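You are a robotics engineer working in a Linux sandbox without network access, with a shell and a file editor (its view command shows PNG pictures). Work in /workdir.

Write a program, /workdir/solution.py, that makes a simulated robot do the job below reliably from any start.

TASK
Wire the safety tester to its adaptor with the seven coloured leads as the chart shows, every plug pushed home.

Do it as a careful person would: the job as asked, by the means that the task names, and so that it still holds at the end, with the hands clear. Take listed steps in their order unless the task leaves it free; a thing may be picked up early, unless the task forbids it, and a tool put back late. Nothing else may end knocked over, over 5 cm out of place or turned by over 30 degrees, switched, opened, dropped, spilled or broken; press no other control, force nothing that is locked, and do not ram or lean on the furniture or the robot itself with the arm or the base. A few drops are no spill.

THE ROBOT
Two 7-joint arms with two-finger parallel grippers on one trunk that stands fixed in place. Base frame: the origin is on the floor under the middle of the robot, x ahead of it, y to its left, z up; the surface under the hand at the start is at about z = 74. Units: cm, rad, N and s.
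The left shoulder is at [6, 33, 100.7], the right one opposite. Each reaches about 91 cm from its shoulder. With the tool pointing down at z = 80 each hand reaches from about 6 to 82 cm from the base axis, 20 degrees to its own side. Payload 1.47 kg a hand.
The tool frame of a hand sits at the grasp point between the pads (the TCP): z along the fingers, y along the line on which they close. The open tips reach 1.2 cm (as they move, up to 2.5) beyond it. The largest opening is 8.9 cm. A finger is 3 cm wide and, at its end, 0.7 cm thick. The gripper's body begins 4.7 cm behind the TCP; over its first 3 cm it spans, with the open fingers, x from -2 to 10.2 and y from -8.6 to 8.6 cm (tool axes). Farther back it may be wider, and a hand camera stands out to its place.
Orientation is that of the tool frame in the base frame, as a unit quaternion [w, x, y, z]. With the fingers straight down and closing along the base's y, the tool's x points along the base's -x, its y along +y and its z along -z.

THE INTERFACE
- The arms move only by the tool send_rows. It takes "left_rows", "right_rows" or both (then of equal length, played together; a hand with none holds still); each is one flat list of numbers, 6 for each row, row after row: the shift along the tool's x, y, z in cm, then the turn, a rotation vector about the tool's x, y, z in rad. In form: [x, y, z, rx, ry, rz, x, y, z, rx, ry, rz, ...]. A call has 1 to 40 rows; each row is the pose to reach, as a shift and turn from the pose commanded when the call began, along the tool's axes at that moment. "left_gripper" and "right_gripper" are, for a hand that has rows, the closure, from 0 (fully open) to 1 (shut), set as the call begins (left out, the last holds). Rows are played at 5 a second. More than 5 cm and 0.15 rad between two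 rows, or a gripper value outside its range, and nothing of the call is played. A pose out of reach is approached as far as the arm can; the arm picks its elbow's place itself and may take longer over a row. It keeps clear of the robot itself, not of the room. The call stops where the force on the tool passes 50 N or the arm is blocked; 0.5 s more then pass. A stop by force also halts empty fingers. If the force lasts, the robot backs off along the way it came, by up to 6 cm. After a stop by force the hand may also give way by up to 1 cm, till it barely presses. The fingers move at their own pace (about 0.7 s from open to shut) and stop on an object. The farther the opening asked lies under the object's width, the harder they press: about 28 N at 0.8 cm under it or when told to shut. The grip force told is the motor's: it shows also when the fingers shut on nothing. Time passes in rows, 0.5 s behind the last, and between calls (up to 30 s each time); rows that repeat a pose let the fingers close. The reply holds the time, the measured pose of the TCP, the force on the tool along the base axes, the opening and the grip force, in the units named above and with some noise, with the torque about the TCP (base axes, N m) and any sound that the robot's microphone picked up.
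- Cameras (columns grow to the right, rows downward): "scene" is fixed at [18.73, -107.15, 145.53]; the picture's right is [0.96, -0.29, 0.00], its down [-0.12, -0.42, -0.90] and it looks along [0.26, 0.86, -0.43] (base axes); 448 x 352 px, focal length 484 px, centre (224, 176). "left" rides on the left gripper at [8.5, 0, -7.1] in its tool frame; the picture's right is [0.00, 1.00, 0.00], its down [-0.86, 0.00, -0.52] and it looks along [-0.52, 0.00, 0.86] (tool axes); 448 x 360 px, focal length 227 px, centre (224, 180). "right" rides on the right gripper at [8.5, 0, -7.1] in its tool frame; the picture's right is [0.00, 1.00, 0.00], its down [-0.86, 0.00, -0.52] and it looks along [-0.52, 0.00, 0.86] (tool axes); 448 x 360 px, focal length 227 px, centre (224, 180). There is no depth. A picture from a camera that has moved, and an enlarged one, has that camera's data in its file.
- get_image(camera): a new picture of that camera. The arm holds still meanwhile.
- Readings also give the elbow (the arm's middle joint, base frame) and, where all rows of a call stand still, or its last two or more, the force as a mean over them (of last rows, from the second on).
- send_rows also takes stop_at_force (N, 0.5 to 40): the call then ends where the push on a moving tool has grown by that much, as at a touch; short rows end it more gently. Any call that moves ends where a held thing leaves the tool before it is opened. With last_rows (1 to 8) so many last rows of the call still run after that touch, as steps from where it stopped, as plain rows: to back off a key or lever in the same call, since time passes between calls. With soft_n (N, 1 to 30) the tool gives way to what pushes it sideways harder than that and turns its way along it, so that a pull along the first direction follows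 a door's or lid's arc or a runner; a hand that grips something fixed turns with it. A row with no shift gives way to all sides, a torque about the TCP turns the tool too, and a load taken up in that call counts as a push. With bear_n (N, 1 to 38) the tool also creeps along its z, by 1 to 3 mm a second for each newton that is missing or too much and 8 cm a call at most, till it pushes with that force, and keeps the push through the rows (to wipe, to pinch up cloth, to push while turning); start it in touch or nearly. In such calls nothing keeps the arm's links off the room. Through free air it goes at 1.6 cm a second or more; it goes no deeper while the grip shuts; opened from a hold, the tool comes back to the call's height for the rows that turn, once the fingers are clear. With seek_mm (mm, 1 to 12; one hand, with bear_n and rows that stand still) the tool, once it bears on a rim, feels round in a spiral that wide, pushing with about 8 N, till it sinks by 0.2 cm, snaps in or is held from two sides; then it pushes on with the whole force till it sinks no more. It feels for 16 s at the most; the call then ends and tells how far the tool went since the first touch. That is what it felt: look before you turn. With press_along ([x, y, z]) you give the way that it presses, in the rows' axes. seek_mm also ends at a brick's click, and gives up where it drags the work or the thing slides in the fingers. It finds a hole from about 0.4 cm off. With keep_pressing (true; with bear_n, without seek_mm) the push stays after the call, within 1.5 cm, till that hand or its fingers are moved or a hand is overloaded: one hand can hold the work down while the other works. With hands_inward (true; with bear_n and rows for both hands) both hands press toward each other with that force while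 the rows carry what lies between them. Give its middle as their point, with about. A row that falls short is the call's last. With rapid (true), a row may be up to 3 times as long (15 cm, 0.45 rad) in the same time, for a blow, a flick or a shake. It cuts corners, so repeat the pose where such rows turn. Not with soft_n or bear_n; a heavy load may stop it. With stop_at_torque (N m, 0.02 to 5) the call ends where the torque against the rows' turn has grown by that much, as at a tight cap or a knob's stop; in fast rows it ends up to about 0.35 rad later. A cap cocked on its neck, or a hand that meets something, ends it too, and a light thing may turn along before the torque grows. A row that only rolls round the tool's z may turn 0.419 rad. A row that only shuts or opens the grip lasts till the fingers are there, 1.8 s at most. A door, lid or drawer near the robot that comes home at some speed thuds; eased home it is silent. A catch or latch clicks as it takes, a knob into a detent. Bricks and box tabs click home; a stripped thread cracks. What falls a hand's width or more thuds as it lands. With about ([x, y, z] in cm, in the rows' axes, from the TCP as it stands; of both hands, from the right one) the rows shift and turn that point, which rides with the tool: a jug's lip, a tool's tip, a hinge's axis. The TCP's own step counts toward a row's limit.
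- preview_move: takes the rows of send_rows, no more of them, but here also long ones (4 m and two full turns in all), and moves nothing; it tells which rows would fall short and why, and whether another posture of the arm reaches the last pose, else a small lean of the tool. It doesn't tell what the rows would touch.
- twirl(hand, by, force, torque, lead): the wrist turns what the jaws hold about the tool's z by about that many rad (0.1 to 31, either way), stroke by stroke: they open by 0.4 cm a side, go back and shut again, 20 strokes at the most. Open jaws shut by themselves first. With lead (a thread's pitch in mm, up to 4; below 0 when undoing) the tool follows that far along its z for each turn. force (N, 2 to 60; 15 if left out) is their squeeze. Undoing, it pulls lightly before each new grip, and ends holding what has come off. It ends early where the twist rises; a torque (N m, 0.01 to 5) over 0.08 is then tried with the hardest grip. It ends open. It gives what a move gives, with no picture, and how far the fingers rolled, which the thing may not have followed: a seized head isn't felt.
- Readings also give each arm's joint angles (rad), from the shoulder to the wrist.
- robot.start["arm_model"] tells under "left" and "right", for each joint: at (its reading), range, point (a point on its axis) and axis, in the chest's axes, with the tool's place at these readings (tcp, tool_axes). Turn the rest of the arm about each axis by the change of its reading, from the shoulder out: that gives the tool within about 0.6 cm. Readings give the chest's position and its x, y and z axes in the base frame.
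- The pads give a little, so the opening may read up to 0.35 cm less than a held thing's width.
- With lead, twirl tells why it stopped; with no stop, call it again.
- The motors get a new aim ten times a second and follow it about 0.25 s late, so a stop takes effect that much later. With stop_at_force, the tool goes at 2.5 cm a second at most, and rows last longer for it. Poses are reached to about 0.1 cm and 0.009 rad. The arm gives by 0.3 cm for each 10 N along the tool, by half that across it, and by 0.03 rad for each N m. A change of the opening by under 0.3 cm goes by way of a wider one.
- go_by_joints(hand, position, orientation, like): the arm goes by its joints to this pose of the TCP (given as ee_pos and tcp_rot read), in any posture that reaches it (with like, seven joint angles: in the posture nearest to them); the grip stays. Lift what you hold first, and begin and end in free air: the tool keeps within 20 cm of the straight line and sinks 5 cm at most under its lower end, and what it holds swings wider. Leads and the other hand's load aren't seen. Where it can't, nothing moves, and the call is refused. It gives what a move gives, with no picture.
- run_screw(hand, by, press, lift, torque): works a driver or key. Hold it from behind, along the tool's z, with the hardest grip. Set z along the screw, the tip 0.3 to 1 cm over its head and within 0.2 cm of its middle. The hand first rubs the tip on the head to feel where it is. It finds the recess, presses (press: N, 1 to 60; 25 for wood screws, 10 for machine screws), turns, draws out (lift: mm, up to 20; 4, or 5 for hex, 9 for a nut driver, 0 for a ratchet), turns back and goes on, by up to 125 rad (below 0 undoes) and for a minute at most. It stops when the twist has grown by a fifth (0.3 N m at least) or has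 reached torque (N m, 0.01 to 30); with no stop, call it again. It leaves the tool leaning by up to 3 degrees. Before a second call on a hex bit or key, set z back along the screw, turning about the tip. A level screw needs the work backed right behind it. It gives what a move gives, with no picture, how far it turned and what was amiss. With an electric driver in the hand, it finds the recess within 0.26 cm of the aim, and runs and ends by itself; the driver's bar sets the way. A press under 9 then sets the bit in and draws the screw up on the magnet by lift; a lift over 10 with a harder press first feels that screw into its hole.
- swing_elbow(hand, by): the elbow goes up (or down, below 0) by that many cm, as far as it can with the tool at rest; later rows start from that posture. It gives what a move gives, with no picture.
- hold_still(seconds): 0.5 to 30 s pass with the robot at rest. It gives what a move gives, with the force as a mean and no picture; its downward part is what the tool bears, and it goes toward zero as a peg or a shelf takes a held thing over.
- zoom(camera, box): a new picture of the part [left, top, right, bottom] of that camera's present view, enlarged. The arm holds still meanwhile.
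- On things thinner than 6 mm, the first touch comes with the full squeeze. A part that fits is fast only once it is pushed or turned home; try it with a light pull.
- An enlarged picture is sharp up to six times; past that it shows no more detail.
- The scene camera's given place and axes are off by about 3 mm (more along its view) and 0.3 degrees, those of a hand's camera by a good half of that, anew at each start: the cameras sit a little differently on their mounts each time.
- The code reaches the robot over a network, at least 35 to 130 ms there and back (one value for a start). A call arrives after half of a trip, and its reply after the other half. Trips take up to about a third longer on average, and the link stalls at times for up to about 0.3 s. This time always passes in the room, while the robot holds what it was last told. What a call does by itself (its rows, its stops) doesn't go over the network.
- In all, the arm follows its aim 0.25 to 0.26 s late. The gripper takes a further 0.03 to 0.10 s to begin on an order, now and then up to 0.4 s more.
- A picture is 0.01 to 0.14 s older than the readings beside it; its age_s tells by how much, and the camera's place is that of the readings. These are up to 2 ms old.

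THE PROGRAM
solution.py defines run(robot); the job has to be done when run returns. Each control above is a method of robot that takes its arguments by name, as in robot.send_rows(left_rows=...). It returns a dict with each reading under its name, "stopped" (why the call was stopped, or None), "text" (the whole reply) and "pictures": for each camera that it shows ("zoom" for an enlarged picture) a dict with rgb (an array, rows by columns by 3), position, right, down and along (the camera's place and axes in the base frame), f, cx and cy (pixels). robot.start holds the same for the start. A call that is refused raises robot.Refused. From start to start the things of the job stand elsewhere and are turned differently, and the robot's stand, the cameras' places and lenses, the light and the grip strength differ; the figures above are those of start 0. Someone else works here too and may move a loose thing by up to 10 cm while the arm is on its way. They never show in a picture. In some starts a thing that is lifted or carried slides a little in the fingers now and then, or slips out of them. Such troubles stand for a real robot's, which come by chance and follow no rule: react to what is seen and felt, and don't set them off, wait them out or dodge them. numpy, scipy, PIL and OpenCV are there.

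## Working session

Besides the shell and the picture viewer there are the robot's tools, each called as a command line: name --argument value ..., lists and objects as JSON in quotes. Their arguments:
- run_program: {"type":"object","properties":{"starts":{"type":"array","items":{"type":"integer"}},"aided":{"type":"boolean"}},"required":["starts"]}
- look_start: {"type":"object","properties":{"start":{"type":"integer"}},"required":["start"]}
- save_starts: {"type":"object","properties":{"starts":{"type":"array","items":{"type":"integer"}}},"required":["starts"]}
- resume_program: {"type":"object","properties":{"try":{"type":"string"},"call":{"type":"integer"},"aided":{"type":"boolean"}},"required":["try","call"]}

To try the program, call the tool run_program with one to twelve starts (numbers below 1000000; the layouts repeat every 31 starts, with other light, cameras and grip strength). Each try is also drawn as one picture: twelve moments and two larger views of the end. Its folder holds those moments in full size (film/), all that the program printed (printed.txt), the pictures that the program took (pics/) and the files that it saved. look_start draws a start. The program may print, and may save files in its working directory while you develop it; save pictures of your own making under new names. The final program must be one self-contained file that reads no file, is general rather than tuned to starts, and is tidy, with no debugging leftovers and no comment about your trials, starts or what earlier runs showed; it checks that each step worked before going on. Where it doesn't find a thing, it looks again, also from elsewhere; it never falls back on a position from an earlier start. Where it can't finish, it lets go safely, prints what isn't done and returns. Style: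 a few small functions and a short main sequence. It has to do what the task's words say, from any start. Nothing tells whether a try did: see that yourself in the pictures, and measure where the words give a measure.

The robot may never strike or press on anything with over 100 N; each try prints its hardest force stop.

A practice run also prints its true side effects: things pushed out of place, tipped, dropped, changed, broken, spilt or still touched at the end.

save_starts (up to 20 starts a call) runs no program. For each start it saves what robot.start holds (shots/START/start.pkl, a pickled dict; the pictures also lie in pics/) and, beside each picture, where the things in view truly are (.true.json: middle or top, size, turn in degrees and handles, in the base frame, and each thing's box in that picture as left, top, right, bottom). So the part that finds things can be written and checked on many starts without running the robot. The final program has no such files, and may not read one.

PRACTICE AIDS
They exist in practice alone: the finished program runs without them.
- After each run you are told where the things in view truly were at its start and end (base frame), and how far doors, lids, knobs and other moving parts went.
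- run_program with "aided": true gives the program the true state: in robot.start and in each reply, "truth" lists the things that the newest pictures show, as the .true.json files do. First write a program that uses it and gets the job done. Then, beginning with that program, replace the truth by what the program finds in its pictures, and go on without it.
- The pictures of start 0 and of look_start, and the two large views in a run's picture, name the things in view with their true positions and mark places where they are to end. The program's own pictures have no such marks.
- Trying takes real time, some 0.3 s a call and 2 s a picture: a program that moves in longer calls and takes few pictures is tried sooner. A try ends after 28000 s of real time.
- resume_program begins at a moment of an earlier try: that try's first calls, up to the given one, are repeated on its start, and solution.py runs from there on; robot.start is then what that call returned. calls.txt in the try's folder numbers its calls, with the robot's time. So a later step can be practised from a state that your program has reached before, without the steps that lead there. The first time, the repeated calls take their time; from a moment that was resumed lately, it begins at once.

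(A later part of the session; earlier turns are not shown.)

```bash
cd /workdir && cat src/50_job.py
```

```text
# ---------------------------------------------------------------- the job

SURVEY_ZOOMS = ([15, 25, 240, 206], [208, 25, 433, 206])
HOVER_ZOOM, GRIP_ZOOM, SOCKET_ZOOM = [112, 60, 336, 240], [149, 170, 299, 290], [140, 105, 308, 240]

# Where the hands watch the bench from: how far before the panels, how far to each side, at what lean.
VIEWPOINTS = ((29, 21, 0.2), (26, 32, 0.25), (27, 19, -0.05))
MAX_STEPS, MAX_SWINGS, PATIENCE = 100, 6, 9


def locate_boxes(arms):
    """Spots both boxes from afar, then measures each with the camera of the hand on its side."""
    for x, spread, lean in ((44, 15, 0.45), (38, 20, 0.5), (50, 16, 0.55)):
        arms.move_both({hand: [pose_at((x, SIDE[hand] * spread, CLEAR_Z + 3), 0, lean)] for hand in HANDS}, WORK_GAP)
        boxes = spot_boxes([arms.look(hand, [0, 0, 448, 360]) for hand in HANDS])
        for hand in HANDS if boxes else ():
            arms.approach(hand, pose_at(boxes[hand].middle + (-16, 0, 11.5), 0, 0.65))
            boxes[hand] = measure_box(arms.look(hand, SOCKET_ZOOM), boxes[hand])
        if boxes and all(boxes.values()):
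            return boxes
    return None


class Wiring:
    """The state of the job and the steps that advance it."""

    def __init__(self, arms, boxes):
        self.arms, self.boxes = arms, boxes
        self.middle = (boxes["left"].middle + boxes["right"].middle) / 2
        self.order, self.away = [], {}
        self.swings, self.stalls, self.setbacks, self.tangled = Counter(), Counter(), [], set()

    def open_sides(self, colour):
        return [side for side in SIDE if colour not in self.boxes[side].filled]

    def missing(self):
        return [(colour, side) for colour in CHART for side in self.open_sides(colour)]

    def failures(self, plug):
        """How often a plug wasn't got from where it lies."""
        return sum(old.colour == plug.colour and apart(old.at, plug.at) < 2 for old in self.setbacks)

    # Looking

    def survey(self, back, spread, lean):
        arms, (x, y, _) = self.arms, self.middle
        watch = {hand: eased(hand, pose_at((x - back, y + SIDE[hand] * spread, BENCH_Z + 36), 0, lean)) for hand in HANDS}
        arms.move_both({hand: [arms.raised(hand), watch[hand]] for hand in HANDS}, WORK_GAP)
        arms.mend_posture(watch)
        views = [arms.look(hand, zoom, self.boxes.values()) for hand in HANDS for zoom in SURVEY_ZOOMS]
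        return Sight(views, (x - 46, y - 60), (x + 16, y + 56))

    def loose(self, sight, colour):
        plugs = [plug for plug in sight.plugs(colour) if self.failures(plug) < 3]
        return plugs[:len(self.open_sides(colour))]

    def inspect(self, hand, pose, zoom):
        return Sight([self.arms.look(hand, zoom, self.boxes.values())], pose[:2] - 12, pose[:2] + 12, close=True)

    def hover(self, hand, pose):
        """Looks at the bench from just above a grip."""
        self.arms.approach(hand, at_height(pose, CLEAR_Z), at_height(pose, HOVER_Z), gap=WORK_GAP)
        return self.inspect(hand, pose, HOVER_ZOOM)

    # Choosing

    def wired(self):
        return [colour for colour in CHART if not self.open_sides(colour)]

    def queue(self):
        return list(filter(self.open_sides, self.order))

    def ahead_of(self, colour):
        return self.queue()[:self.queue().index(colour)]

    def errands(self, sight, colour, plugs, away=0):
        """Allots a lead's loose plugs to the boxes, the one farther left to the tester."""
        ends = dict(zip(self.open_sides(colour), sorted(plugs, key=lambda plug: -plug.at[1])))
        pair = {side: ends.get(side) or self.boxes[side].plug(colour) for side in SIDE}
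        earlier = self.wired() + self.ahead_of(colour)
        return [Errand(sight, self.boxes, plug, side, pair[OTHER[side]], earlier, away) for side, plug in ends.items()]

    def clearing_errand(self, sight):
        """The outermost plug that has to be swung aside for a lead that goes in before its own, if any."""
        for colour in self.queue()[::-1]:
            away = self.away[colour]
            errands = self.errands(sight, colour, self.loose(sight, colour), away)[::away]
            rooms = [clearance(self.boxes, self.ahead_of(colour), errand.plug.at) for errand in errands]
            if min(rooms, default=np.inf) < TOO_NEAR and self.swings[colour] < MAX_SWINGS:
                self.swings[colour] += 1
                return errands[0] if rooms[0] < TOO_NEAR + OUTER else errands[-1]
        return None

    def wiring_errand(self, sight):
        """The next lead's plug to move now. If one isn't seen from anywhere, its cable's end stands in."""
        colour = self.queue()[0]
        sides = self.open_sides(colour)
        if self.stalls[colour] % PATIENCE == 0:
            self.setbacks = [plug for plug in self.setbacks if plug.colour != colour]
        self.stalls[colour] += 1
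        for viewpoint in VIEWPOINTS[1:]:
            if len(self.loose(sight, colour)) < len(sides):
                sight = self.survey(*viewpoint)
        plugs = self.loose(sight, colour)
        if len(plugs) < len(sides):
            plugs.append(sight.far_end(colour, plugs[0].at if plugs else self.boxes[OTHER[sides[0]]].socket(colour)))
            NOTE('far end', colour, plugs[-1] and (plugs[-1].at, plugs[-1].yaw))
        return max(self.errands(sight, colour, filter(None, plugs)), default=None,
                   key=lambda errand: ((errand.plug.match > 0) == self.stalls[colour] % 2, errand.ready, apart(errand.plug.at, errand.socket)))

    # Handling

    def step(self):
        """Moves one plug: out of an earlier lead's way, home if it can go there, else to a better place."""
        sight = self.survey(*VIEWPOINTS[0])
        plugs = [plug for colour in CHART for plug in self.loose(sight, colour)]
        NOTE('loose', ' '.join('%s(%.0f,%.0f %.1f m%.1f)' % (p.colour[:3], *p.at[:2], p.yaw, p.match) for p in plugs))
        if not self.order:
            self.order, self.away = wiring_order(self.boxes, plugs)
            NOTE('order', self.order, self.away)
        self.order.sort(key=lambda colour: self.stalls[colour] // PATIENCE)
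        self.tangled |= {plug.colour for plug in plugs if clearance(self.boxes, self.wired(), plug.at) < 1}
        errand = self.clearing_errand(sight) or self.wiring_errand(sight)
        if errand and not self.fetch(errand):
            self.setbacks.append(errand.plug)

    def fetch(self, errand, looks=2):
        """Takes a plug and delivers it; true if it did.

        A hemmed-in plug is first drawn back a little, then gripped as best it can be, then drawn far out.
        """
        NOTE('advance', errand.colour, errand.side, errand.plug.at, '%.2f' % errand.plug.yaw, 'ready', errand.ready, errand.grip(), errand.takers, 'stalls', self.stalls[errand.colour], 'fails', self.failures(errand.plug), 'for', self.queue()[0], 'tangled', errand.colour in self.tangled)
        failures = self.failures(errand.plug)
        if not errand.plug.match or not errand.grip() or failures > 1:
            return self.draw_out(errand, short=errand.plug.match > 0 and not failures)
        hand, flip = errand.grip()
        close = self.hover(hand, eased(hand, grip_on(errand.plug, flip)))
        plug = min(close.plugs(errand.colour), key=lambda seen: apart(seen.at, errand.plug.at), default=None)
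        if plug is None or apart(plug.at, errand.plug.at) > 3.5:
            NOTE('moved', plug and (plug.at, plug.yaw))
            return False
        if apart(plug.at, errand.plug.at) > 2 or abs(wrap(plug.yaw - errand.plug.yaw)) > 0.5:
            NOTE('moved', plug and (plug.at, plug.yaw))
            return looks > 1 and self.fetch(errand.revised(plug), looks - 1)
        grips = {hold: eased(hand, grip_on(plug, flip, hold)) for hold in HOLDS}
        hold = min((hold for hold in HOLDS if hold == HOLDS[0] or fits(hand, grips[hold], self.boxes)),
                   key=lambda hold: hindrance(close, plug, hold))
        NOTE('close', plug.at, '%.2f m%.2f' % (plug.yaw, plug.match), 'hold', hold, 'hindrance', [hindrance(close, plug, h) for h in HOLDS])
        if hindrance(close, plug, hold) and not failures:
            return self.draw_out(errand.revised(plug), short=True)
        if not self.take(hand, grips[hold], flip, hold, plug.colour):
            self.arms.let_go(hand)
            return False
        if hold == HOLDS[0] and errand.direct(hand, flip) and self.plug_in(hand, errand.colour, errand.side):
            return True
        return self.lay_down(hand, errand.resting_pose(hand, flip, hold), grips[hold], flip)

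    def take(self, hand, grip, flip, hold, colour):
        """Grips a plug, checks its width and colour and slides it out from under anything on its other end."""
        if not within(self.arms.close_on(hand, grip), BODY_WIDTH, BODY_DIAGONAL):
            return False
        close, ahead = self.inspect(hand, grip, GRIP_ZOOM), np.cos(flip)
        top = [shifted(grip, ahead * (along - hold), up=PLUG_Z + 0.55 - PICK_Z)[:3] for along in span(-1, 1, 0.1)]
        tints, out = (colour, "grey") if colour in MAY_LOOK_GREY else (colour,), ahead * np.sign(hold)
        self.arms.wary = colour in self.tangled
        NOTE('held own %.2f' % sum(close.share(tint, np.array(top)).mean() for tint in tints))
        return (sum(close.share(tint, np.array(top)).mean() for tint in tints) > 0.4
                and self.arms.move(hand, shifted(grip, 2 * out, up=0.6), shifted(grip, 3 * out, up=3), step=2))

    def carry(self, hand, goal, height, run_in=0.0):
        """Takes what a hand holds over to a pose, above the other plugs and well in front of the boxes."""
        here, lane = self.arms.goal[hand], self.middle[0] - 10
        over = [eased(hand, pose_at((min(pose[0], lane), pose[1], height), pose[3]))
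                for pose in (here, shifted(goal, -run_in))]
        return self.arms.approach(hand, at_height(here, height - 4), *over, shifted(goal, up=1.5), goal, step=3.2)

    def lay_down(self, hand, pose, origin, flip):
        """Lays the held plug at a pose, trailing its cable; if that won't let it get there, back where it was."""
        arms, run_in = self.arms, 4 * np.cos(flip)
        laid = pose is not None and arms.holds(hand) and self.carry(hand, shifted(pose, up=0.2), HOVER_Z, run_in)
        if not laid and arms.holds(hand):
            self.carry(hand, shifted(origin, up=0.2), HOVER_Z, run_in)
        NOTE('lay_down', pose, 'gap %.2f' % arms.gap(hand), laid)
        arms.let_go(hand)
        return laid

    def plug_in(self, hand, colour, side):
        """Feels the held plug into its socket and pushes until it snaps; else backs off with it."""
        arms, box = self.arms, self.boxes[side]
        seat = grip_on(box.plug(colour))
        ready = shifted(seat, -PIN - 0.8, up=0.1)
        if not self.carry(hand, ready, CLEAR_Z) or arms.gap(hand) < BODY_WIDTH[0]:
            NOTE('lost on the way gap %.2f' % arms.gap(hand), arms.reading[f"{hand}_force"])
            return False
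        arms.trim(hand, ready)
        if not arms.insert(hand, seat):
            arms.look(hand, [168, 215, 280, 305])  # DEV
            arms.move(hand, shifted(ready, -1), step=1.5)
            return False
        NOTE('seated', (arms.pose(hand) - seat)[:4])
        box.middle[1] += 0.7 * np.clip(arms.pose(hand)[1] - seat[1], -0.2, 0.2)
        box.filled.add(colour)
        self.stalls[colour] -= self.stalls[colour] % PATIENCE
        arms.let_go(hand, RELEASE_GAP)
        return True

    def draw_out(self, errand, short):
        """Pulls a plug that can't be gripped into the open by a free stretch of its cable."""
        wish, most = (4, 13) if short else (4 + 3 * (self.stalls[errand.colour] // 3 % 4), 27)
        pinches = errand.pinches(wish, most)[:8]
        places = errand.tow_places(short)
        tows = ((pinch, errand.tow(places, *pinch)) for pinch in pinches)
        pinch, path = next((tow for tow in tows if tow[1]), (None, None))
        NOTE('draw_out', errand.colour, len(pinches), pinch, path and path[-1])
        if path is None:
            return
        arms, (hand, pose, _, _) = self.arms, pinch
        pose = pinch_near(self.hover(hand, pose), errand.colour, hand, pose, self.boxes)
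        held = pose is not None and within(arms.close_on(hand, pose), CABLE_WIDTH)
        arms.wary = True
        if held:
            arms.approach(hand, *path, step=1.5)
        NOTE('towed', held, 'evidence %.2f' % (pose is not None), arms.pose(hand), arms.reading['stopped'])
        arms.let_go(hand)

    def press_all(self):
        """Takes hold of each plug that went in and presses it home; one that is gone counts as loose again."""
        arms = self.arms
        for box in self.boxes.values():
            for colour in sorted(box.filled, key=lambda colour: box.socket(colour)[1]):
                seat = grip_on(box.plug(colour))
                hand = takers(seat)[0]
                arms.approach(hand, arms.raised(hand), at_height(seat, CLEAR_Z), gap=RELEASE_GAP)
                gap = arms.close_on(hand, seat)
                if gap < BODY_WIDTH[0]:
                    box.filled.remove(colour)
                elif arms.holds(hand):
                    arms.press(hand, seat, FIRM)
                NOTE('press', colour, box.side, 'gap %.2f' % gap, (arms.pose(hand) - seat)[:4])
                arms.let_go(hand, RELEASE_GAP)

    def complete(self):
        """Works until all plugs are in; goes over them then, and whenever one may have been pulled."""
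        for _ in range(MAX_STEPS):
            if self.missing() and not self.arms.strained:
                self.step()
                continue
            self.arms.strained = False
            self.press_all()
            if not (self.missing() or self.arms.strained):
                return


def run(robot):
    arms, job = Arms(robot), None
    try:
        arms.mend_posture(REST)
        boxes = locate_boxes(arms)
        if boxes:
            job = Wiring(arms, boxes)
            job.complete()
    except robot.Refused as refusal:
        print("The robot refused a move:", refusal)
    arms.park()
    if job is None:
        print("Not done: the tester and the adaptor weren't found.")
    elif job.missing():
        print("Not plugged in:", ", ".join(f"{colour} at the {BOX_NAME[side]}" for colour, side in job.missing()))
    else:
        print("All fourteen plugs are home.")
```

```bash
cd /workdir && cat src/20_see.py; cat build.sh ed.py odd.sh; cat dbg.py
```

```text
# ---------------------------------------------------------------- pictures

class View:
    """A hand camera's picture, with the part that the fingers and the boxes leave free."""

    def __init__(self, picture, pose, gap, boxes=()):
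        self.rgb = np.asarray(picture["rgb"], np.float32)
        self.origin = np.array(picture["position"], float)
        self.axes = np.array([picture[k] for k in ("right", "down", "along")], float)
        self.focal = picture["f"]
        self.centre = np.array([picture["cx"], picture["cy"]]) - 0.5
        self.clear = np.ones(self.rgb.shape[:2], np.float32)
        for part in finger_parts(gap):
            self.hide(self.clear, pose[:3] + part @ turned(pose[3], pose[4]).T)
        self.open = self.clear.copy()
        for part in (part for box in boxes for part in box.parts()):
            self.hide(self.open, part)
        self.inset = cv2.distanceTransform(np.pad(self.open, 1).astype(np.uint8), cv2.DIST_L2, 3)[1:-1, 1:-1]

    def project(self, points):
        local = (np.asarray(points, float) - self.origin) @ self.axes.T
        return self.centre + self.focal * local[..., :2] / np.maximum(local[..., 2:], 1.0)

    def hide(self, mask, points):
        cv2.fillConvexPoly(mask, cv2.convexHull(np.round(self.project(points)).astype(np.int32)), 0)

    def sample(self, image, points):
        u, v = np.moveaxis(self.project(points), -1, 0)
        return map_coordinates(image, [v, u], order=1)

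    def sharpness(self, points):
        """Pixels to a cm at these points; less near the rim of the free part, 0 beyond it."""
        return np.minimum(self.focal / np.linalg.norm(points - self.origin, axis=-1), self.sample(self.inset, points) / 3)

    @cached_property
    def shares(self):
        return classify(self.rgb, self.open > 0, self.focal / 20)


def finger_parts(gap):
    """Convex parts of both fingers and their linkage, in the axes of turned()."""
    parts = [corners((-2.2, 2.0), (-12, 12), (3.6, 5.0))]
    for side in (1, -1):
        across = side * (gap / 2 + np.array([-0.2, 0.95, 1.45, 2.2, 4.2]))
        parts += [corners((-1.65, 1.65), across[[0, 1]], (-2.65, 2.0)),
                  corners((-1.6, 1.6), across[[0, 2]], (-0.9, 2.0)),
                  np.vstack([corners((-1.9, 1.9), across[[0, 3]], (0.4,)),
                             corners((-2.0, 2.0), across[[0, 4]], (4.0,))])]
    return parts


def chroma(logs):
    return np.stack([logs[0] - logs[1], logs[2] - logs[1]])


def wood_colour(logs, usable, reach):
    """The colour that bare wood has around each pixel."""
    hue = chroma(logs)
    woody = usable & (np.abs(hue[0] - 0.15) < 0.15) & (np.abs(hue[1] + 0.28) < 0.17) & (logs[1] > 3.9)
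    if woody.sum() > 100:
        woody &= np.linalg.norm(hue - np.median(hue[:, woody], 1)[:, None, None], axis=0) < 0.08

    def blurred(image):
        small = cv2.resize(image, None, fx=0.25, fy=0.25, interpolation=cv2.INTER_AREA)
        return cv2.resize(cv2.GaussianBlur(small, (0, 0), reach / 4), image.shape[::-1]) + 0.01 * image.mean()

    weight = woody.astype(np.float32) + 1e-6
    return np.stack([blurred(plane * weight) / blurred(weight) for plane in logs])


def appearances():
    """How things may look, as (name, tint, part of the pixel, likelihood): plain, half on wood, or glossy."""
    yield "wood", np.zeros(3), 1.0, 1.0
    for name, tint in TINTS.items():
        yield name, np.array(tint), 1.0, 1.0
        yield name, np.log((1 + np.exp(tint)) / 2), 0.5, 0.25
        if name in MAY_GLEAM:
            yield name, np.logaddexp(2.2 * np.array(tint), 2.2 * np.array(TINTS["white"]) + np.log(0.14)) / 2.2, 1.0, 0.4


def classify(rgb, usable, reach):
    """How much of each pixel is each tint, judged against the wood to cancel light and colour cast."""
    logs = np.moveaxis(np.log(cv2.GaussianBlur(rgb, (0, 0), 0.6) + 4), -1, 0).copy()
    wood = wood_colour(logs, usable, reach)
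    shares = {name: 0.0 for name in (*TINTS, "wood")}
    for name, tint, part, likelihood in appearances():
        tint = tint.astype(np.float32)
        miss = logs - np.minimum(wood + tint[:, None, None], np.float32(np.log(259)))
        light = miss.mean(0)
        shade = {"wood": 0.3, "white": 0.22, "grey": 0.2}.get(name, 0.4)
        spread = float(0.05 + 0.14 * np.linalg.norm(chroma(tint)) + 0.13 * tint.mean() ** 2)
        cost = np.maximum(-light / shade, light / 0.2) ** 2 + (chroma(miss) ** 2).sum(0) / spread ** 2
        odds = likelihood * (1 + cost / 12) ** -8
        shares[name] += odds * part
        shares["wood"] += odds * (1 - part)
    total = sum(shares.values())
    shares = {name: value / total for name, value in shares.items()}
    return {**shares, "leads": sum(shares[colour] for colour in CHART)}


# ---------------------------------------------------------------- the boxes

class Box:
    """The tester or the adaptor, given by the middle and the yaw of its row of sockets."""

    def __init__(self, side, middle, yaw=0.0):
        self.side, self.middle, self.yaw = side, np.array(middle, float), yaw
        self.filled = set()

    def place(self, local):
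        return self.middle + np.asarray(local, float) @ turned(self.yaw).T

    def sockets(self):
        return self.place(corners(0, SOCKET_PITCH * np.arange(3, -4, -1), 0))

    def socket(self, colour):
        name, number = CHART[colour]
        return self.sockets()[TESTER.index(name) if self.side == "left" else number - 1]

    def plug(self, colour):
        """A lead's plug as it sits when it is home."""
        return Plug(colour, self.socket(colour) - BODY_HALF * heading(self.yaw), self.yaw)

    def parts(self):
        """Convex outlines of the case and of the plugs in it."""
        half, top = BOX_HALF_WIDTH + 0.3, BOX_HEIGHT[self.side] + 0.3 - SOCKET_RISE
        case = self.place(corners((-0.3, BOX_DEPTH), (-half, half), (-SOCKET_RISE, top)))
        return [case] + [self.plug(colour).place(1.6 * BODY_SHAPE) for colour in self.filled]

    def distance(self, points):
        local = (points - self.middle) @ turned(self.yaw)
        beyond = np.stack([np.abs(local[..., 0] - BOX_DEPTH / 2) - BOX_DEPTH / 2,
                           np.abs(local[..., 1]) - BOX_HALF_WIDTH,
                           local[..., 2] + SOCKET_RISE - BOX_HEIGHT[self.side]], -1)
        return np.linalg.norm(np.maximum(beyond, 0), axis=-1)


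def spot_boxes(views):
    """Rough places of both boxes: where fourteen dark discs stand in line on a light panel."""
    grid = lattice(span(44, 82, 0.25), span(-48, 52, 0.2), SOCKET_Z)[:, :, 0]
    discs, seen = 0.0, 1e-3
    for view in views:
        light = np.log(view.rgb.mean(-1) + 10)
        inside = np.max([view.sample(light, grid + (0, *at))
                         for at in ((0.5, 0), (-0.5, 0), (0, 0.5), (0, -0.5))], 0)
        around = np.min([view.sample(light, grid + (0, *at)) for at in ((1.4, 0), (-1.4, 0), (0, -1.3))], 0)
        free = view.sample(view.clear, grid)
        discs, seen = discs + free * np.clip(around - inside, -0.1, 0.6), seen + free
    steps = [round((SIDE[side] * ROW_OFFSET + k * SOCKET_PITCH) / 0.2) for side in SIDE for k in range(-3, 4)]
    score = np.mean([np.roll(discs / seen, -step, 1) for step in steps], 0)
    i, j = np.unravel_index(score.argmax(), score.shape)
    if score[i, j] < 0.15:
        return None
    return {side: Box(side, grid[i, j] + (0, SIDE[side] * ROW_OFFSET, 0)) for side in SIDE}


def measure_box(view, box):
    """Fits the row of sockets to a close picture; None if the picture doesn't bear it out."""
    grey = view.rgb.mean(-1)
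    patch = corners(0, *[span(-1.2, 1.2, 0.04)] * 2) @ turned(box.yaw).T
    pixels = []
    for socket in box.sockets():
        for _ in range(6):
            level = view.sample(grey, socket + patch)
            dark, light = np.percentile(level, (10, 80))
            weight = np.clip((0.7 * light + 0.3 * dark - level) / (0.4 * (light - dark) + 1), 0, 1)
            weight *= np.linalg.norm(patch, axis=1) < 0.92
            socket = socket + weight @ patch / (weight.sum() + 1e-6)
        pixels.append(view.project(socket))
    fit = least_squares(lambda p: (view.project(Box(box.side, p[:3], p[3]).sockets()) - pixels).ravel(),
                        [*box.middle, box.yaw])
    error = np.abs(fit.fun).max() * np.linalg.norm(box.middle - view.origin) / view.focal
    if error > 0.12 or np.linalg.norm(fit.x[:3] - box.middle) > 1.5:
        return None
    return Box(box.side, (*fit.x[:2], SOCKET_Z), fit.x[3])


# ---------------------------------------------------------------- the leads

class Plug:
    """The middle of a plug's body, the way its pin points and how well a picture bore that out."""

    def __init__(self, colour, at, yaw, match=0.0):
        self.colour, self.at, self.yaw, self.match = colour, np.array(at, float), wrap(yaw), match

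    def place(self, local):
        return self.at + np.asarray(local, float) @ turned(self.yaw).T


def cone(start, end, first, last):
    ring = np.array([(0, np.cos(a), np.sin(a)) for a in np.arange(8) * np.pi / 4])
    return np.vstack([ring * first + (start, 0, 0), ring * last + (end, 0, 0)])


BODY_SHAPE = corners((-BODY_HALF, BODY_HALF), (-0.58, 0.58), (-0.55, 0.55))
TAIL_SHAPE = (cone(-BODY_HALF, -2.15, 0.38, 0.27), cone(-2.15, -3.6, 0.19, 0.19))
PIN_SHAPE = cone(BODY_HALF, BODY_HALF + PIN, 0.18, 0.15)
FIT_STEPS = (0.3, 0.3, 0.16)


class Patch:
    """A square of a picture, seen as from straight above, on which a plug's outline is tried."""
    CELL, SIZE = 0.07, 160

    def __init__(self, view, at, colour):
        self.view, self.at, self.colour = view, np.array(at, float), colour
        steps = (np.arange(self.SIZE) - self.SIZE / 2) * self.CELL
        self.grid = self.at + lattice(steps, steps, 0)[:, :, 0]
        seen = view.sample(view.open, self.grid)
        own, leads, grey = (seen * view.sample(view.shares[name], self.grid) for name in (colour, "leads", "grey"))
        self.body = own - (seen - leads) - 0.3 * (leads - own) + grey * (colour in MAY_LOOK_GREY)
        self.pin = 0.5 * grey - own

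    def cover(self, parts, *plugs):
        mask = np.zeros((self.SIZE, self.SIZE), np.uint8)
        for points in (plug.place(part) for plug in plugs for part in parts):
            rays = points - self.view.origin
            flat = self.view.origin + rays * (self.at[2] - self.view.origin[2]) / rays[:, 2:] - self.at
            cells = (flat[:, 1::-1] / self.CELL + self.SIZE / 2) * 16
            cv2.fillConvexPoly(mask, cv2.convexHull(cells.astype(np.int32)), 1, shift=4)
        return mask

    def posed(self, places):
        return [Plug(self.colour, (x, y, self.at[2]), yaw) for x, y, yaw in np.reshape(places, (-1, 3))]

    def score(self, places):
        """How well plugs at these places, each as x, y and yaw, explain the picture together."""
        plugs = self.posed(places)
        body = self.cover((BODY_SHAPE, *TAIL_SHAPE), *plugs)
        return self.body[body > 0].sum() + self.pin[self.cover([PIN_SHAPE], *plugs) > body].sum()

    def rated(self, places):
        """Plugs whose match is near 1 where the body is filled with the colour and the surroundings are not."""
        plugs = self.posed(places)
        near = cv2.dilate(self.cover([BODY_SHAPE], *plugs), np.ones((7, 7)))
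        for plug in plugs:
            body = self.cover([BODY_SHAPE], plug)
            core, far = cv2.erode(body, np.ones((3, 3))), cv2.dilate(body, np.ones((21, 21)))
            plug.match = self.body[core > 0].mean() - np.maximum(self.body[far > near], 0).mean()
        return plugs

    def fit(self):
        """The plug that best explains the middle of the square."""
        rough = max((np.array([*self.at[:2], yaw]) for yaw in np.arange(16) * np.pi / 8), key=self.score)
        return self.rated(max(climb(self.score, rough + (0, 0, flip), FIT_STEPS) for flip in (0, np.pi))[1])[0]

    def fit_twins(self, plug):
        """Two plugs in touch if they explain much more than a fitted one does, else that one."""
        tries = []
        for model in self.posed([(*self.at[:2], yaw) for yaw in np.arange(32) * np.pi / 16]):
            scores = sum(cv2.filter2D(worth, -1, self.cover(parts, model).astype(np.float32))
                         for worth, parts in ((self.body, (BODY_SHAPE, *TAIL_SHAPE)), (self.pin, [PIN_SHAPE])))
            tries += [(scores[i, j], *self.grid[i, j, :2], model.yaw) for i, j in np.argwhere(scores == maximum_filter(scores, 9))]
        tries = np.array(sorted(tries)[-60:])
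        covers = np.array([self.cover((BODY_SHAPE, *TAIL_SHAPE), one).ravel() for one in self.posed(tries[:, 1:])], np.float32)
        together = tries[:, :1] + tries[:, 0] - covers * np.maximum(self.body, 0).ravel() @ covers.T
        pair = tries[list(np.unravel_index(together.argmax(), together.shape)), 1:]
        value, places = climb(self.score, pair.ravel(), FIT_STEPS * 2)
        return self.rated(places) if value > 1.45 * self.score([*plug.at[:2], plug.yaw]) else [plug]


def climb(score, start, steps):
    """Pattern search for the highest score, with the steps halved three times."""
    best, value = np.array(start, float), score(start)
    for halving in range(4):
        for _ in range(8):
            before = value
            for step in np.vstack([np.diag(steps), -np.diag(steps)]) / 2 ** halving:
                tried = score(best + step)
                if tried > value:
                    best, value = best + step, tried
            if value == before:
                break
    return value, tuple(best)


def distinct(fits):
    """The fits that are borne out and don't overlap a better one, the best first."""
    found = []
    for plug in sorted(fits, key=lambda plug: -plug.match):
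        if plug.match > 0.35 and all(apart(plug.at, other.at) > 0.9 for other in found):
            found.append(plug)
    return found


class Sight:
    """What several views show together; each point is taken from the one that shows it best."""
    CELL = 0.2

    def __init__(self, views, low, high, close=False):
        self.views, self.close, self.found = views, close, {}
        self.grid = lattice(*(span(a, b, self.CELL) for a, b in zip(low, high)), PLUG_Z)[:, :, 0]

    def best(self, points):
        """The number of the best view of each point, -1 if none shows it."""
        return np.argmax([np.full(points.shape[:-1], 1e-3)] + [view.sharpness(points) for view in self.views], 0) - 1

    def share(self, name, points, best=None):
        best = self.best(points) if best is None else best
        shares = np.zeros(best.shape, np.float32)
        for number, view in enumerate(self.views):
            shares[best == number] = view.sample(view.shares[name], points[best == number])
        return shares

    def foreign(self, colour, points):
        return self.share("leads", points) - self.share(colour, points)

    @cached_property
    def source(self):
        return self.best(self.grid)

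    def plan(self, name):
        return self.share(name, self.grid, self.source)

    @cached_property
    def bench(self):
        """The cells of the wooden top, the leads on it included; a close look shows nothing else."""
        if self.close:
            return np.ones(self.source.shape, np.uint8)
        wood = cv2.morphologyEx((self.plan("wood") > 0.6).astype(np.uint8), cv2.MORPH_OPEN, np.ones((15, 15)))
        if wood.any():
            cv2.fillConvexPoly(wood, cv2.convexHull(cv2.findNonZero(wood)), 1)
        return wood

    @cached_property
    def margin(self):
        """How far each cell lies inside the bench's edge."""
        return cv2.distanceTransform(np.pad(self.bench, 1), cv2.DIST_L2, 3)[1:-1, 1:-1] * self.CELL

    def margin_at(self, at):
        return map_coordinates(self.margin, ((at[:2] - self.grid[0, 0, :2]) / self.CELL)[:, None], order=0)[0]

    def patch(self, colour, at):
        return Patch(self.views[max(self.best(at[None])[0], 0)], at, colour)

    def plugs(self, colour):
        """The plugs of a colour that lie on the bench, the best match first; a single one may touch its twin."""
        if colour not in self.found:
            tint = cv2.GaussianBlur(self.plan(colour) * self.bench, (0, 0), 2.4)
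            seeds = np.argwhere((tint == maximum_filter(tint, 9)) & (tint > 0.45))
            seeds = sorted(map(tuple, seeds), key=lambda seed: -tint[seed])[:6]
            found = distinct([self.patch(colour, self.grid[seed]).fit() for seed in seeds])
            if found and all(apart(plug.at, found[0].at) < 4 for plug in found):
                found = distinct(self.patch(colour, found[0].at).fit_twins(found[0])) or found
            self.found[colour] = found
        return self.found[colour]

    def far_end(self, colour, start):
        """Where a cable, traced from near a point across its gaps, ends: as a plug that points on."""
        cable = cv2.blur(self.plan(colour) * self.bench, (3, 3))[::3, ::3] > 0.25
        points = self.grid[::3, ::3][cable][:2000]
        points = points[(apart(points[:, None], points) < 2).sum(1) > 3]
        if len(points) < 8:
            return None
        gaps = apart(points[:, None], points)
        tree = minimum_spanning_tree(np.where(gaps < 15, gaps, 0))
        last = breadth_first_order(tree, apart(points, start).argmin(), directed=False)[0][-1]
        way = points[last] - points[gaps[last] < 4].mean(0)
        return Plug(colour, points[last], np.arctan2(way[1], way[0]))
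cd /workdir; cat src/[0-9]*.py dbg.py > solution.py; python3 -c "import solution"
H,S,M,P,J='src/10_head.py','src/20_see.py','src/30_move.py','src/40_plan.py','src/50_job.py'
def sub(f,a,b):
    s=open(f).read(); assert s.count(a)==1,(f,a,s.count(a)); open(f,'w').write(s.replace(a,b))
def between(f,a,b,new):
    s=open(f).read(); i=s.index(a); j=s.index(b,i) if b else len(s); open(f,'w').write(s[:i]+new+s[j:])
# sh odd.sh 015 : only the steps that weren't routine
for d in $(ls -d runs/$1_* | sed 's/runs\///' | sort -t t -k3 -n); do case " $2 " in *" ${d##*start} "*) continue;; esac
python3 brief.py $d > tmp/b.txt; echo "== $d $(wc -l < tmp/b.txt) steps"
sed -E 's/( touch@[0-9]+\(press\))? P\b//g; s/ MEND//' tmp/b.txt | grep -vE '^[0-9]+/[0-9]+ [a-z]+>[LR] \([^)]*\)( for [a-z]+| nr)? [lr]f? (HOME|lay\([^)]*\))$' | cut -c1-200 | head -${3:-14}; done


# ---- development logging
import json, time, pickle
np.set_printoptions(precision=2, suppress=True, linewidth=200)
class Logged:
    def __init__(s, r): s.r=r; s.start=r.start; s.Refused=r.Refused; s.n=0; s.t0=time.time(); s.log=open('log.txt','w'); s.last=r.start
    def __getattr__(s, name):
        def f(**k):
            t=time.time(); r=getattr(s.r,name)(**k); s.n+=1
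            if 'left_ee_pos' in r: s.last=r
            if r.get('pictures'):
                json.dump({'truth':r.get('truth'),'hand':k.get('camera'),'gap':s.last.get(str(k.get('camera'))+'_finger_gap'),'why':WHY()},open('t%03d.json'%s.n,'w'))
                s.log.write('%03d %s %s %s\n'%(s.n,name,k,WHY()))
            else:
                hs=[h for h in HANDS if h+'_rows' in k or k.get('hand')==h] or HANDS
                ex=[l for l in r['text'].split('\n') if l and not l.startswith(('left_','right_','clock','chest','left joints','right joints','stops so far'))]
                s.log.write('%03d t%.1f r%.0f(%.1f) %s %s n%d %s %s %s\n'%(s.n,r.get('clock',0),time.time()-s.t0,time.time()-t,WHY(),name[:4],len(k.get(hs[0]+'_rows',[]))//6,
                    {a:b for a,b in k.items() if 'rows' not in a and 'gripper' not in a} or '',
                    ' | '.join('%s %s y%.2f F%s g%.2f j %s'%(h[0],r[h+'_ee_pos'],2*np.arctan2(-r[h+'_tcp_rot'][1],r[h+'_tcp_rot'][2]),r[h+'_force'],r[h+'_finger_gap'],np.round(r[h+'_joint angles'],1)[[0,3,6]]) for h in hs if h+'_ee_pos' in r),ex or ''))
            s.log.flush()
            return r
        return f
def WHY():
    import traceback
    return '>'.join(f.name for f in traceback.extract_stack() if f.name not in ('f','WHY','send','move','move_both','<genexpr>','<listcomp>','<dictcomp>','<module>','run','look') and 'solution' in f.filename)[-40:]
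_run=run
def NOTE(*a):
    LOG.log.write('   # '+' '.join(str(x) for x in a)+'\n'); LOG.log.flush()
def run(robot):
    global LOG
    LOG=Logged(robot); _run(LOG)
```

```bash
cd /workdir && cat brief.py res.py; ls runs | tail -30; python3 brief.py 025_start63 | tail -150 | cut -c1-200 | head -90
```

```text
"""python3 brief.py RUN [first last]: one line a step"""
import sys,re
L=open('runs/'+sys.argv[1]+'/log.txt').read().split('\n'); steps=[]; n=0
def nums(s): return [float(x) for x in re.findall(r'-?\d+\.?\d*(?:e-?\d+)?',s)]
for l in L:
    if re.match(r'\d+ ',l):
        n=int(l.split()[0])
        if steps:
            if 'heard: pop' in l: steps[-1]+=' POP@%d'%n
            if 'thud' in l: steps[-1]+=' THUD@%d'%n
            if ' go_b ' in l: steps[-1]+=' MEND'
            if 'out of reach' in l: steps[-1]+=' REACH@%d'%n
            if 'left the tool' in l: steps[-1]+=' SLIP@%d'%n
            if 'changed by as much' in l: steps[-1]+=' touch@%d(%s)'%(n,l.split()[3].replace('>approach','').split('>')[-2])
            if re.search(r"passed its limit|blocked",l): steps[-1]+=' STOP@%d(%s)'%(n,l.split()[3][-18:])
        continue
    w=l.split()
    if len(w)<2: continue
    k=w[1]
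    if k=='loose': steps.append('%d/%d'%(len(steps),n))
    elif k=='advance':
        v=nums(l[l.index('['):]); f=w[w.index('for')+1]; g=re.search(r"\('(\w)\w+', ([\d.]+)\)",l)
        steps[-1]+=' %s>%s (%.0f,%.0f %.1f)%s'%(w[2][:3],w[3][0].upper(),v[0],v[1],v[3],' for '+f[:3] if f!=w[2] else '' if 'ready True' in l else ' nr')+(' '+g[1]+('f' if g[2]!='0' else '') if g else ' nohand')+(' T' if 'tangled True' in l else '')
    elif k=='close':
        if 'hindrance' in l:
            h=[int(x) for x in re.findall(r'\d+',l[l.index('hindrance'):].replace('int64',''))]
            if h[0]: steps[-1]+=' HIND%s hold%s'%(''.join(str(min(x,9)) for x in h),w[w.index('hold')+1])
        else: steps[-1]+=(' COVERED' if 'covered True' in l else '')+(' CROWDED' if 'crowded True' in l else '')
    elif k=='moved': steps[-1]+=' moved'+('None' if 'None' in l else '')
    elif k=='close_on':
        v=nums(l)
        if not 1.1<v[0]<1.3: steps[-1]+=' g%.2f'%v[0]
    elif k=='held': steps[-1]+='' if float(w[3])>.4 else ' own%s'%w[3]
    elif k=='seek': v=nums(l); steps[-1]+='' if 'True' in l else ' noseek(%.1f,%.1f,%.1f)'%tuple(v[:3])
    elif k=='seated': steps[-1]+=' HOME'
    elif k=='lay_down': v=nums(l); steps[-1]+=' lay(None)' if 'None' in l else ' lay(%.0f,%.0f %.1f)'%(v[0],v[1],v[3])+('' if 'True' in l else 'FAILED')
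    elif k=='lost': steps[-1]+=' LOST g%s'%w[6]
    elif k=='draw_out': steps[-1]+=' draw[%s]'%w[3]+(' none' if 'None' in l else '')
    elif k=='towed': v=nums(l); steps[-1]+=(' tow(%.0f,%.0f)'%(v[1],v[2]) if w[2]=='True' else ' notow e%.1f'%v[0])
    elif k=='far': steps[-1]+=' FAR'+('None' if 'None' in l else '')
    elif k=='hooked': steps[-1]+=' HOOK'
    elif k=='press': steps[-1]+=' P' if 1<float(w[5])<1.35 else ' PRESS(%s %s %s)'%(w[2],w[3],w[5])
a,z=(int(sys.argv[2]),int(sys.argv[3])) if len(sys.argv)>2 else (0,99)
print('\n'.join(steps[a:z]))
"""python3 res.py RUN call : builds solution.py to go on from that call of RUN, with the boxes and what was plugged by then"""
import sys,re,subprocess
from maps import *
d='runs/'+sys.argv[1]; call=int(sys.argv[2]); b=getboxes(d); n=0; filled={'left':[],'right':[]}
for l in open(d+'/log.txt'):
    if re.match(r'\d+ ',l): n=int(l.split()[0])
    if n>call: break
    w=l.split()
    if w[1]=='advance': cur=w[2:4]
    if w[1]=='seated': filled[cur[1]].append(cur[0])
    if w[1]=='order': order=l[l.index('['):l.index(']')+1]; away=l[l.index('{'):].strip()
subprocess.run('sh build.sh',shell=True)
open('solution.py','a').write('''
def run(robot):
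    global LOG
    LOG=Logged(robot); arms=Arms(LOG)
    boxes={h:Box(h,*v) for h,v in %r.items()}
    for h,f in %r.items(): boxes[h].filled=set(f)
    job=Wiring(arms,boxes); job.order,job.away=%s,%s
    for _ in range(%s):
        if job.missing() and not arms.strained: job.step()
    print(job.missing(),arms.strained); arms.park()
'''%({h:(b[h].middle.tolist(),float(b[h].yaw)) for h in b},filled,order,away,sys.argv[3] if len(sys.argv)>3 else 14))
open('tmp/last_boxes','w').write(sys.argv[1]); print(filled)
018_start19
019_start19
020_start14
021_start17
022_start14
022_start18
022_start2
022_start20
022_start22
022_start23
022_start24
022_start26
022_start27
022_start29
022_start30
022_start50
023_start18
024_start18
025_start62
025_start63
025_start64
025_start65
025_start66
025_start67
025_start68
025_start69
025_start70
025_start71
025_start72
025_start73
0/14 bla>L (61,20 -0.1) for bro nohand draw[8] g0.20 tow(49,21)
1/27 bla>L (57,21 -0.1) for bro l lay(52,29 0.5)
2/43 bla>R (60,15 -0.2) for bro nohand draw[8] g0.27 tow(52,17)
3/57 bla>R (57,15 -0.2) for bro l lay(53,23 0.4)
4/73 whi>L (60,8 0.0) for bro nohand draw[8] g0.28 tow(52,8)
5/87 whi>L (57,8 -0.1) for bro l lay(43,24 1.3)
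6/103 whi>R (61,3 -0.0) for bro nohand draw[8] g0.28 tow(52,3)
7/117 whi>R (57,3 -0.0) for bro l lay(51,17 0.9)
8/133 bro>L (60,-5 -0.2) nohand draw[8] g0.27 tow(52,-3)
9/147 bro>L (57,-4 -0.3) l HOME
10/164 bro>R (59,-9 -0.5) r HOME
11/182 yel>L (47,-13 0.2) l HOME
12/201 yel>R (50,-18 -0.4) r HOME
13/219 red>L (50,-23 -0.1) l HOME
14/236 red>R (49,-27 -1.2) r HOME
15/253 whi>R (52,18 0.8) nr l lay(39,-11 -0.7)
16/269 whi>L (43,25 1.3) l HOME
17/286 whi>R (40,-12 -1.0) r HOME
18/304 bla>R (54,24 0.5) nr l lay(38,-0 -0.4)
19/321 bla>L (52,26 1.0) l HIND3321 hold1.9 draw[8] g0.31 tow(43,22)
20/337 bla>L (48,26 0.7) l HIND4321 hold1.9 draw[8] g0.29 tow(38,25)
21/354 bla>L (43,27 0.5) l HIND3320 hold1.9 lay(48,22 0.1)
22/371 bla>L (47,21 0.5) l noseek(-0.5,0.2,0.9) lay(47,16 0.2)
23/393 bla>L (48,16 0.8) l noseek(-0.0,-0.0,0.2) touch@409(press) HOME
24/416 bla>R (42,-3 0.1) r movedNone
25/423 bla>R (42,-4 0.1) r movedNone
26/430 bla>R (42,-4 0.1) r draw[8] g0.69 notow e1.0
27/444 FAR bla>R (43,-3 0.4) r draw[8] notow e1.0
28/467 FAR bla>R (43,-4 0.2) r draw[8] g0.71 notow e1.0
29/490 FAR bla>R (44,-4 0.0) r draw[8] notow e1.0
30/514 FAR bla>R (44,-4 0.1) r draw[8] notow e1.0
31/537 FAR bla>R (44,-4 0.1) r draw[8] notow e1.0
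32/559 FAR bla>R (44,-6 -0.3) r draw[8] g0.29 touch@578(draw_out) tow(52,-24) touch@580(let_go) HOOK
33/588 gre>R (51,-9 2.3) r T noseek(-0.8,-0.0,0.6) touch@603(press) touch@605(plug_in) touch@606(carry) touch@607(carry) lay(49,-29 -1.3)FAILED
34/614 bla>R (54,-22 0.9) for gre rf T moved bla>R (54,-22 -2.3) for gre r T HIND2121 hold-2.0 draw[8] notow e0.0
35/627 bla>R (54,-22 0.9) for gre rf T moved bla>R (54,-22 -2.2) for gre r T moved
36/636 gre>L (52,-3 2.0) l T touch@641(close_on) noseek(-0.2,0.0,0.3) touch@654(plug_in) touch@655(carry) touch@656(carry) lay(41,3 1.3)FAILED
37/663 FAR gre>R (52,-24 -0.5) r T touch@683(carry) LOST g1.22 touch@684(carry) lay(47,-27 -0.7)FAILED
38/692 FAR gre>L (59,10 0.8) nohand T draw[8] g0.18 touch@710(draw_out) tow(56,7)
39/717 FAR gre>R (52,-25 -0.4) r T HIND8661 hold1.9 lay(51,-28 -0.6)
40/744 FAR gre>L (58,10 1.0) nr nohand T draw[8] g0.20 tow(41,8)
41/768 gre>R (49,-27 -0.6) r T HOME
42/784 gre>L (41,10 1.8) l T noseek(-0.2,-0.1,0.1) HOME touch@802(let_go) HOOK
43/809 blu>L (62,-39 -0.3) nr r lay(38,-7 0.4)
44/826 blu>R (55,-37 -0.8) r HOME
45/844 blu>L (39,-6 0.8) l HOME
46/862 bla>R (54,-12 -2.6) rf T moved bla>R (54,-12 0.5) r T touch@873(take)
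47/880 bla>R (54,-12 -2.7) rf T movedNone
48/887 bla>R (54,-12 -2.7) rf T draw[0] none
49/892 FAR bla>R (52,-1 1.4) l T draw[8] touch@907(close_on) g0.35 touch@910(draw_out) tow(48,-10)
50/917 FAR bla>R (55,-12 0.5) r T draw[8] notow e1.0
51/941 FAR bla>R (56,-12 0.5) r T draw[8] notow e1.0
52/964 FAR bla>R (52,-1 1.1) l T draw[8] notow e0.0
53/983 FAR bla>R (57,-12 0.4) r T draw[8] touch@998(close_on) notow e1.0
54/1007 FAR bla>R (52,-1 1.3) l T draw[8] notow e0.0
55/1028 bla>R (55,-13 0.3) r T touch@1036(take)
56/1043 bla>R (55,-13 0.3) r T touch@1052(carry) LOST g1.21 touch@1053(carry) touch@1054(carry) lay(51,-26 -0.6)FAILED touch@1056(let_go) HOOK touch@1057(let_go) touch@1058(let_go) HOOK touch@1059(let
57/1066 bla>R (49,-11 -3.1) r T touch@1072(close_on) g1.59 touch@1082(press) P touch@1088(close_on) touch@1090(press) P touch@1097(press) P g0.00 PRESS(red left 0.00) touch@1112(press) P touch@1119(pr
58/1184 FAR red>L (58,7 0.8) nohand draw[8] g0.24 touch@1201(draw_out) tow(55,4)
59/1208 FAR red>L (55,4 1.1) l draw[8] touch@1223(close_on) g0.28 touch@1226(draw_out) tow(49,-1)
60/1233 FAR red>L (55,4 1.1) l draw[8] touch@1247(close_on) g0.26 touch@1249(draw_out) tow(49,-1)
61/1256 FAR red>L (54,3 1.2) l draw[8] g0.31 touch@1273(draw_out) tow(49,-1)
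62/1280 FAR red>L (55,4 1.4) l draw[8] touch@1295(close_on) g0.32 touch@1298(draw_out) tow(47,1)
63/1305 FAR red>L (55,5 0.9) l draw[8] g0.27 touch@1323(draw_out) tow(48,0)
64/1330 FAR red>L (55,5 1.1) l draw[8] g0.23 touch@1348(draw_out) tow(43,-7) MEND
65/1356 FAR red>L (55,3 0.6) l draw[8] g0.48 touch@1373(draw_out) tow(43,-6)
66/1380 FAR red>L (55,4 1.1) l draw[8] touch@1395(close_on) g0.44 touch@1398(draw_out) tow(43,-7)
67/1405 gre>R (58,-19 0.2) r T HOME
68/1422 FAR red>L (55,4 1.1) l draw[8] touch@1437(close_on) g0.30 touch@1440(draw_out) tow(43,-8)
69/1447 FAR red>L (55,4 1.2) l draw[8] touch@1462(close_on) g0.28 touch@1465(draw_out) tow(49,-2)
70/1472 FAR red>L (55,2 0.6) l draw[8] g0.49 touch@1489(draw_out) tow(49,-1)
71/1496 FAR red>L (55,2 0.4) l draw[8] g0.50 touch@1513(draw_out) tow(49,-1)
72/1520 FAR red>L (55,2 0.4) l draw[8] notow e0.0
73/1541 FAR red>L (55,2 0.4) l draw[8] touch@1556(close_on) g0.51 touch@1558(draw_out) tow(49,-1)
74/1565 FAR red>L (55,4 1.1) l draw[8] notow e0.0
75/1584 FAR red>L (55,2 0.4) l draw[8] touch@1598(close_on) g0.33 touch@1601(draw_out) tow(43,-7)
76/1608 MEND FAR red>L (55,2 0.6) l draw[8] touch@1624(close_on) g0.33 touch@1627(draw_out) tow(47,1)
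77/1634 FAR red>L (55,5 0.9) l draw[8] touch@1649(close_on) g0.39 touch@1652(draw_out) tow(54,4)
78/1659 FAR red>L (54,3 0.4) l draw[8] touch@1674(close_on) g0.34 touch@1677(draw_out) tow(48,-0)
79/1684 FAR red>L (54,4 1.1) l draw[8] touch@1699(close_on) g0.32 touch@1702(draw_out) tow(43,-6)
80/1709 FAR red>L (58,7 0.8) nohand draw[8] g0.25 touch@1726(draw_out) tow(56,4)
81/1733 FAR red>L (58,7 0.8) nohand draw[8] g0.24 touch@1749(draw_out) tow(56,4)
82/1756 MEND FAR red>L (58,7 0.8) nohand draw[8] g0.25 touch@1775(draw_out) tow(56,4)
83/1782 FAR red>L (58,7 0.8) nohand draw[8] g0.25 touch@1799(draw_out) tow(56,5)
84/1806 FAR red>L (58,7 0.8) nohand draw[8] g0.25 touch@1823(draw_out) tow(56,5)
85/1830 FAR red>L (58,7 0.8) nohand draw[8] g0.24 touch@1847(draw_out) tow(56,4)
86/1854 FAR bla>R (48,-12 2.3) r T draw[8] touch@1870(close_on) g2.40 notow e1.0
87/1878 FAR bla>R (47,-13 3.1) r T draw[8] touch@1893(close_on) g0.29 touch@1896(draw_out) tow(52,-20) touch@1898(let_go) HOOK touch@1900(let_go) HOOK
88/1907 FAR bla>R (48,-16 2.9) r T draw[8] g0.21 touch@1925(draw_out) tow(46,-9) touch@1927(let_go) HOOK
89/1934 FAR bla>R (44,-13 -2.6) r T draw[8] touch@1950(close_on) g0.29 touch@1953(draw_out) tow(46,-6) touch@1955(let_go) HOOK touch@1957(let_go) HOOK touch@1959(let_go) HOOK MEND
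```

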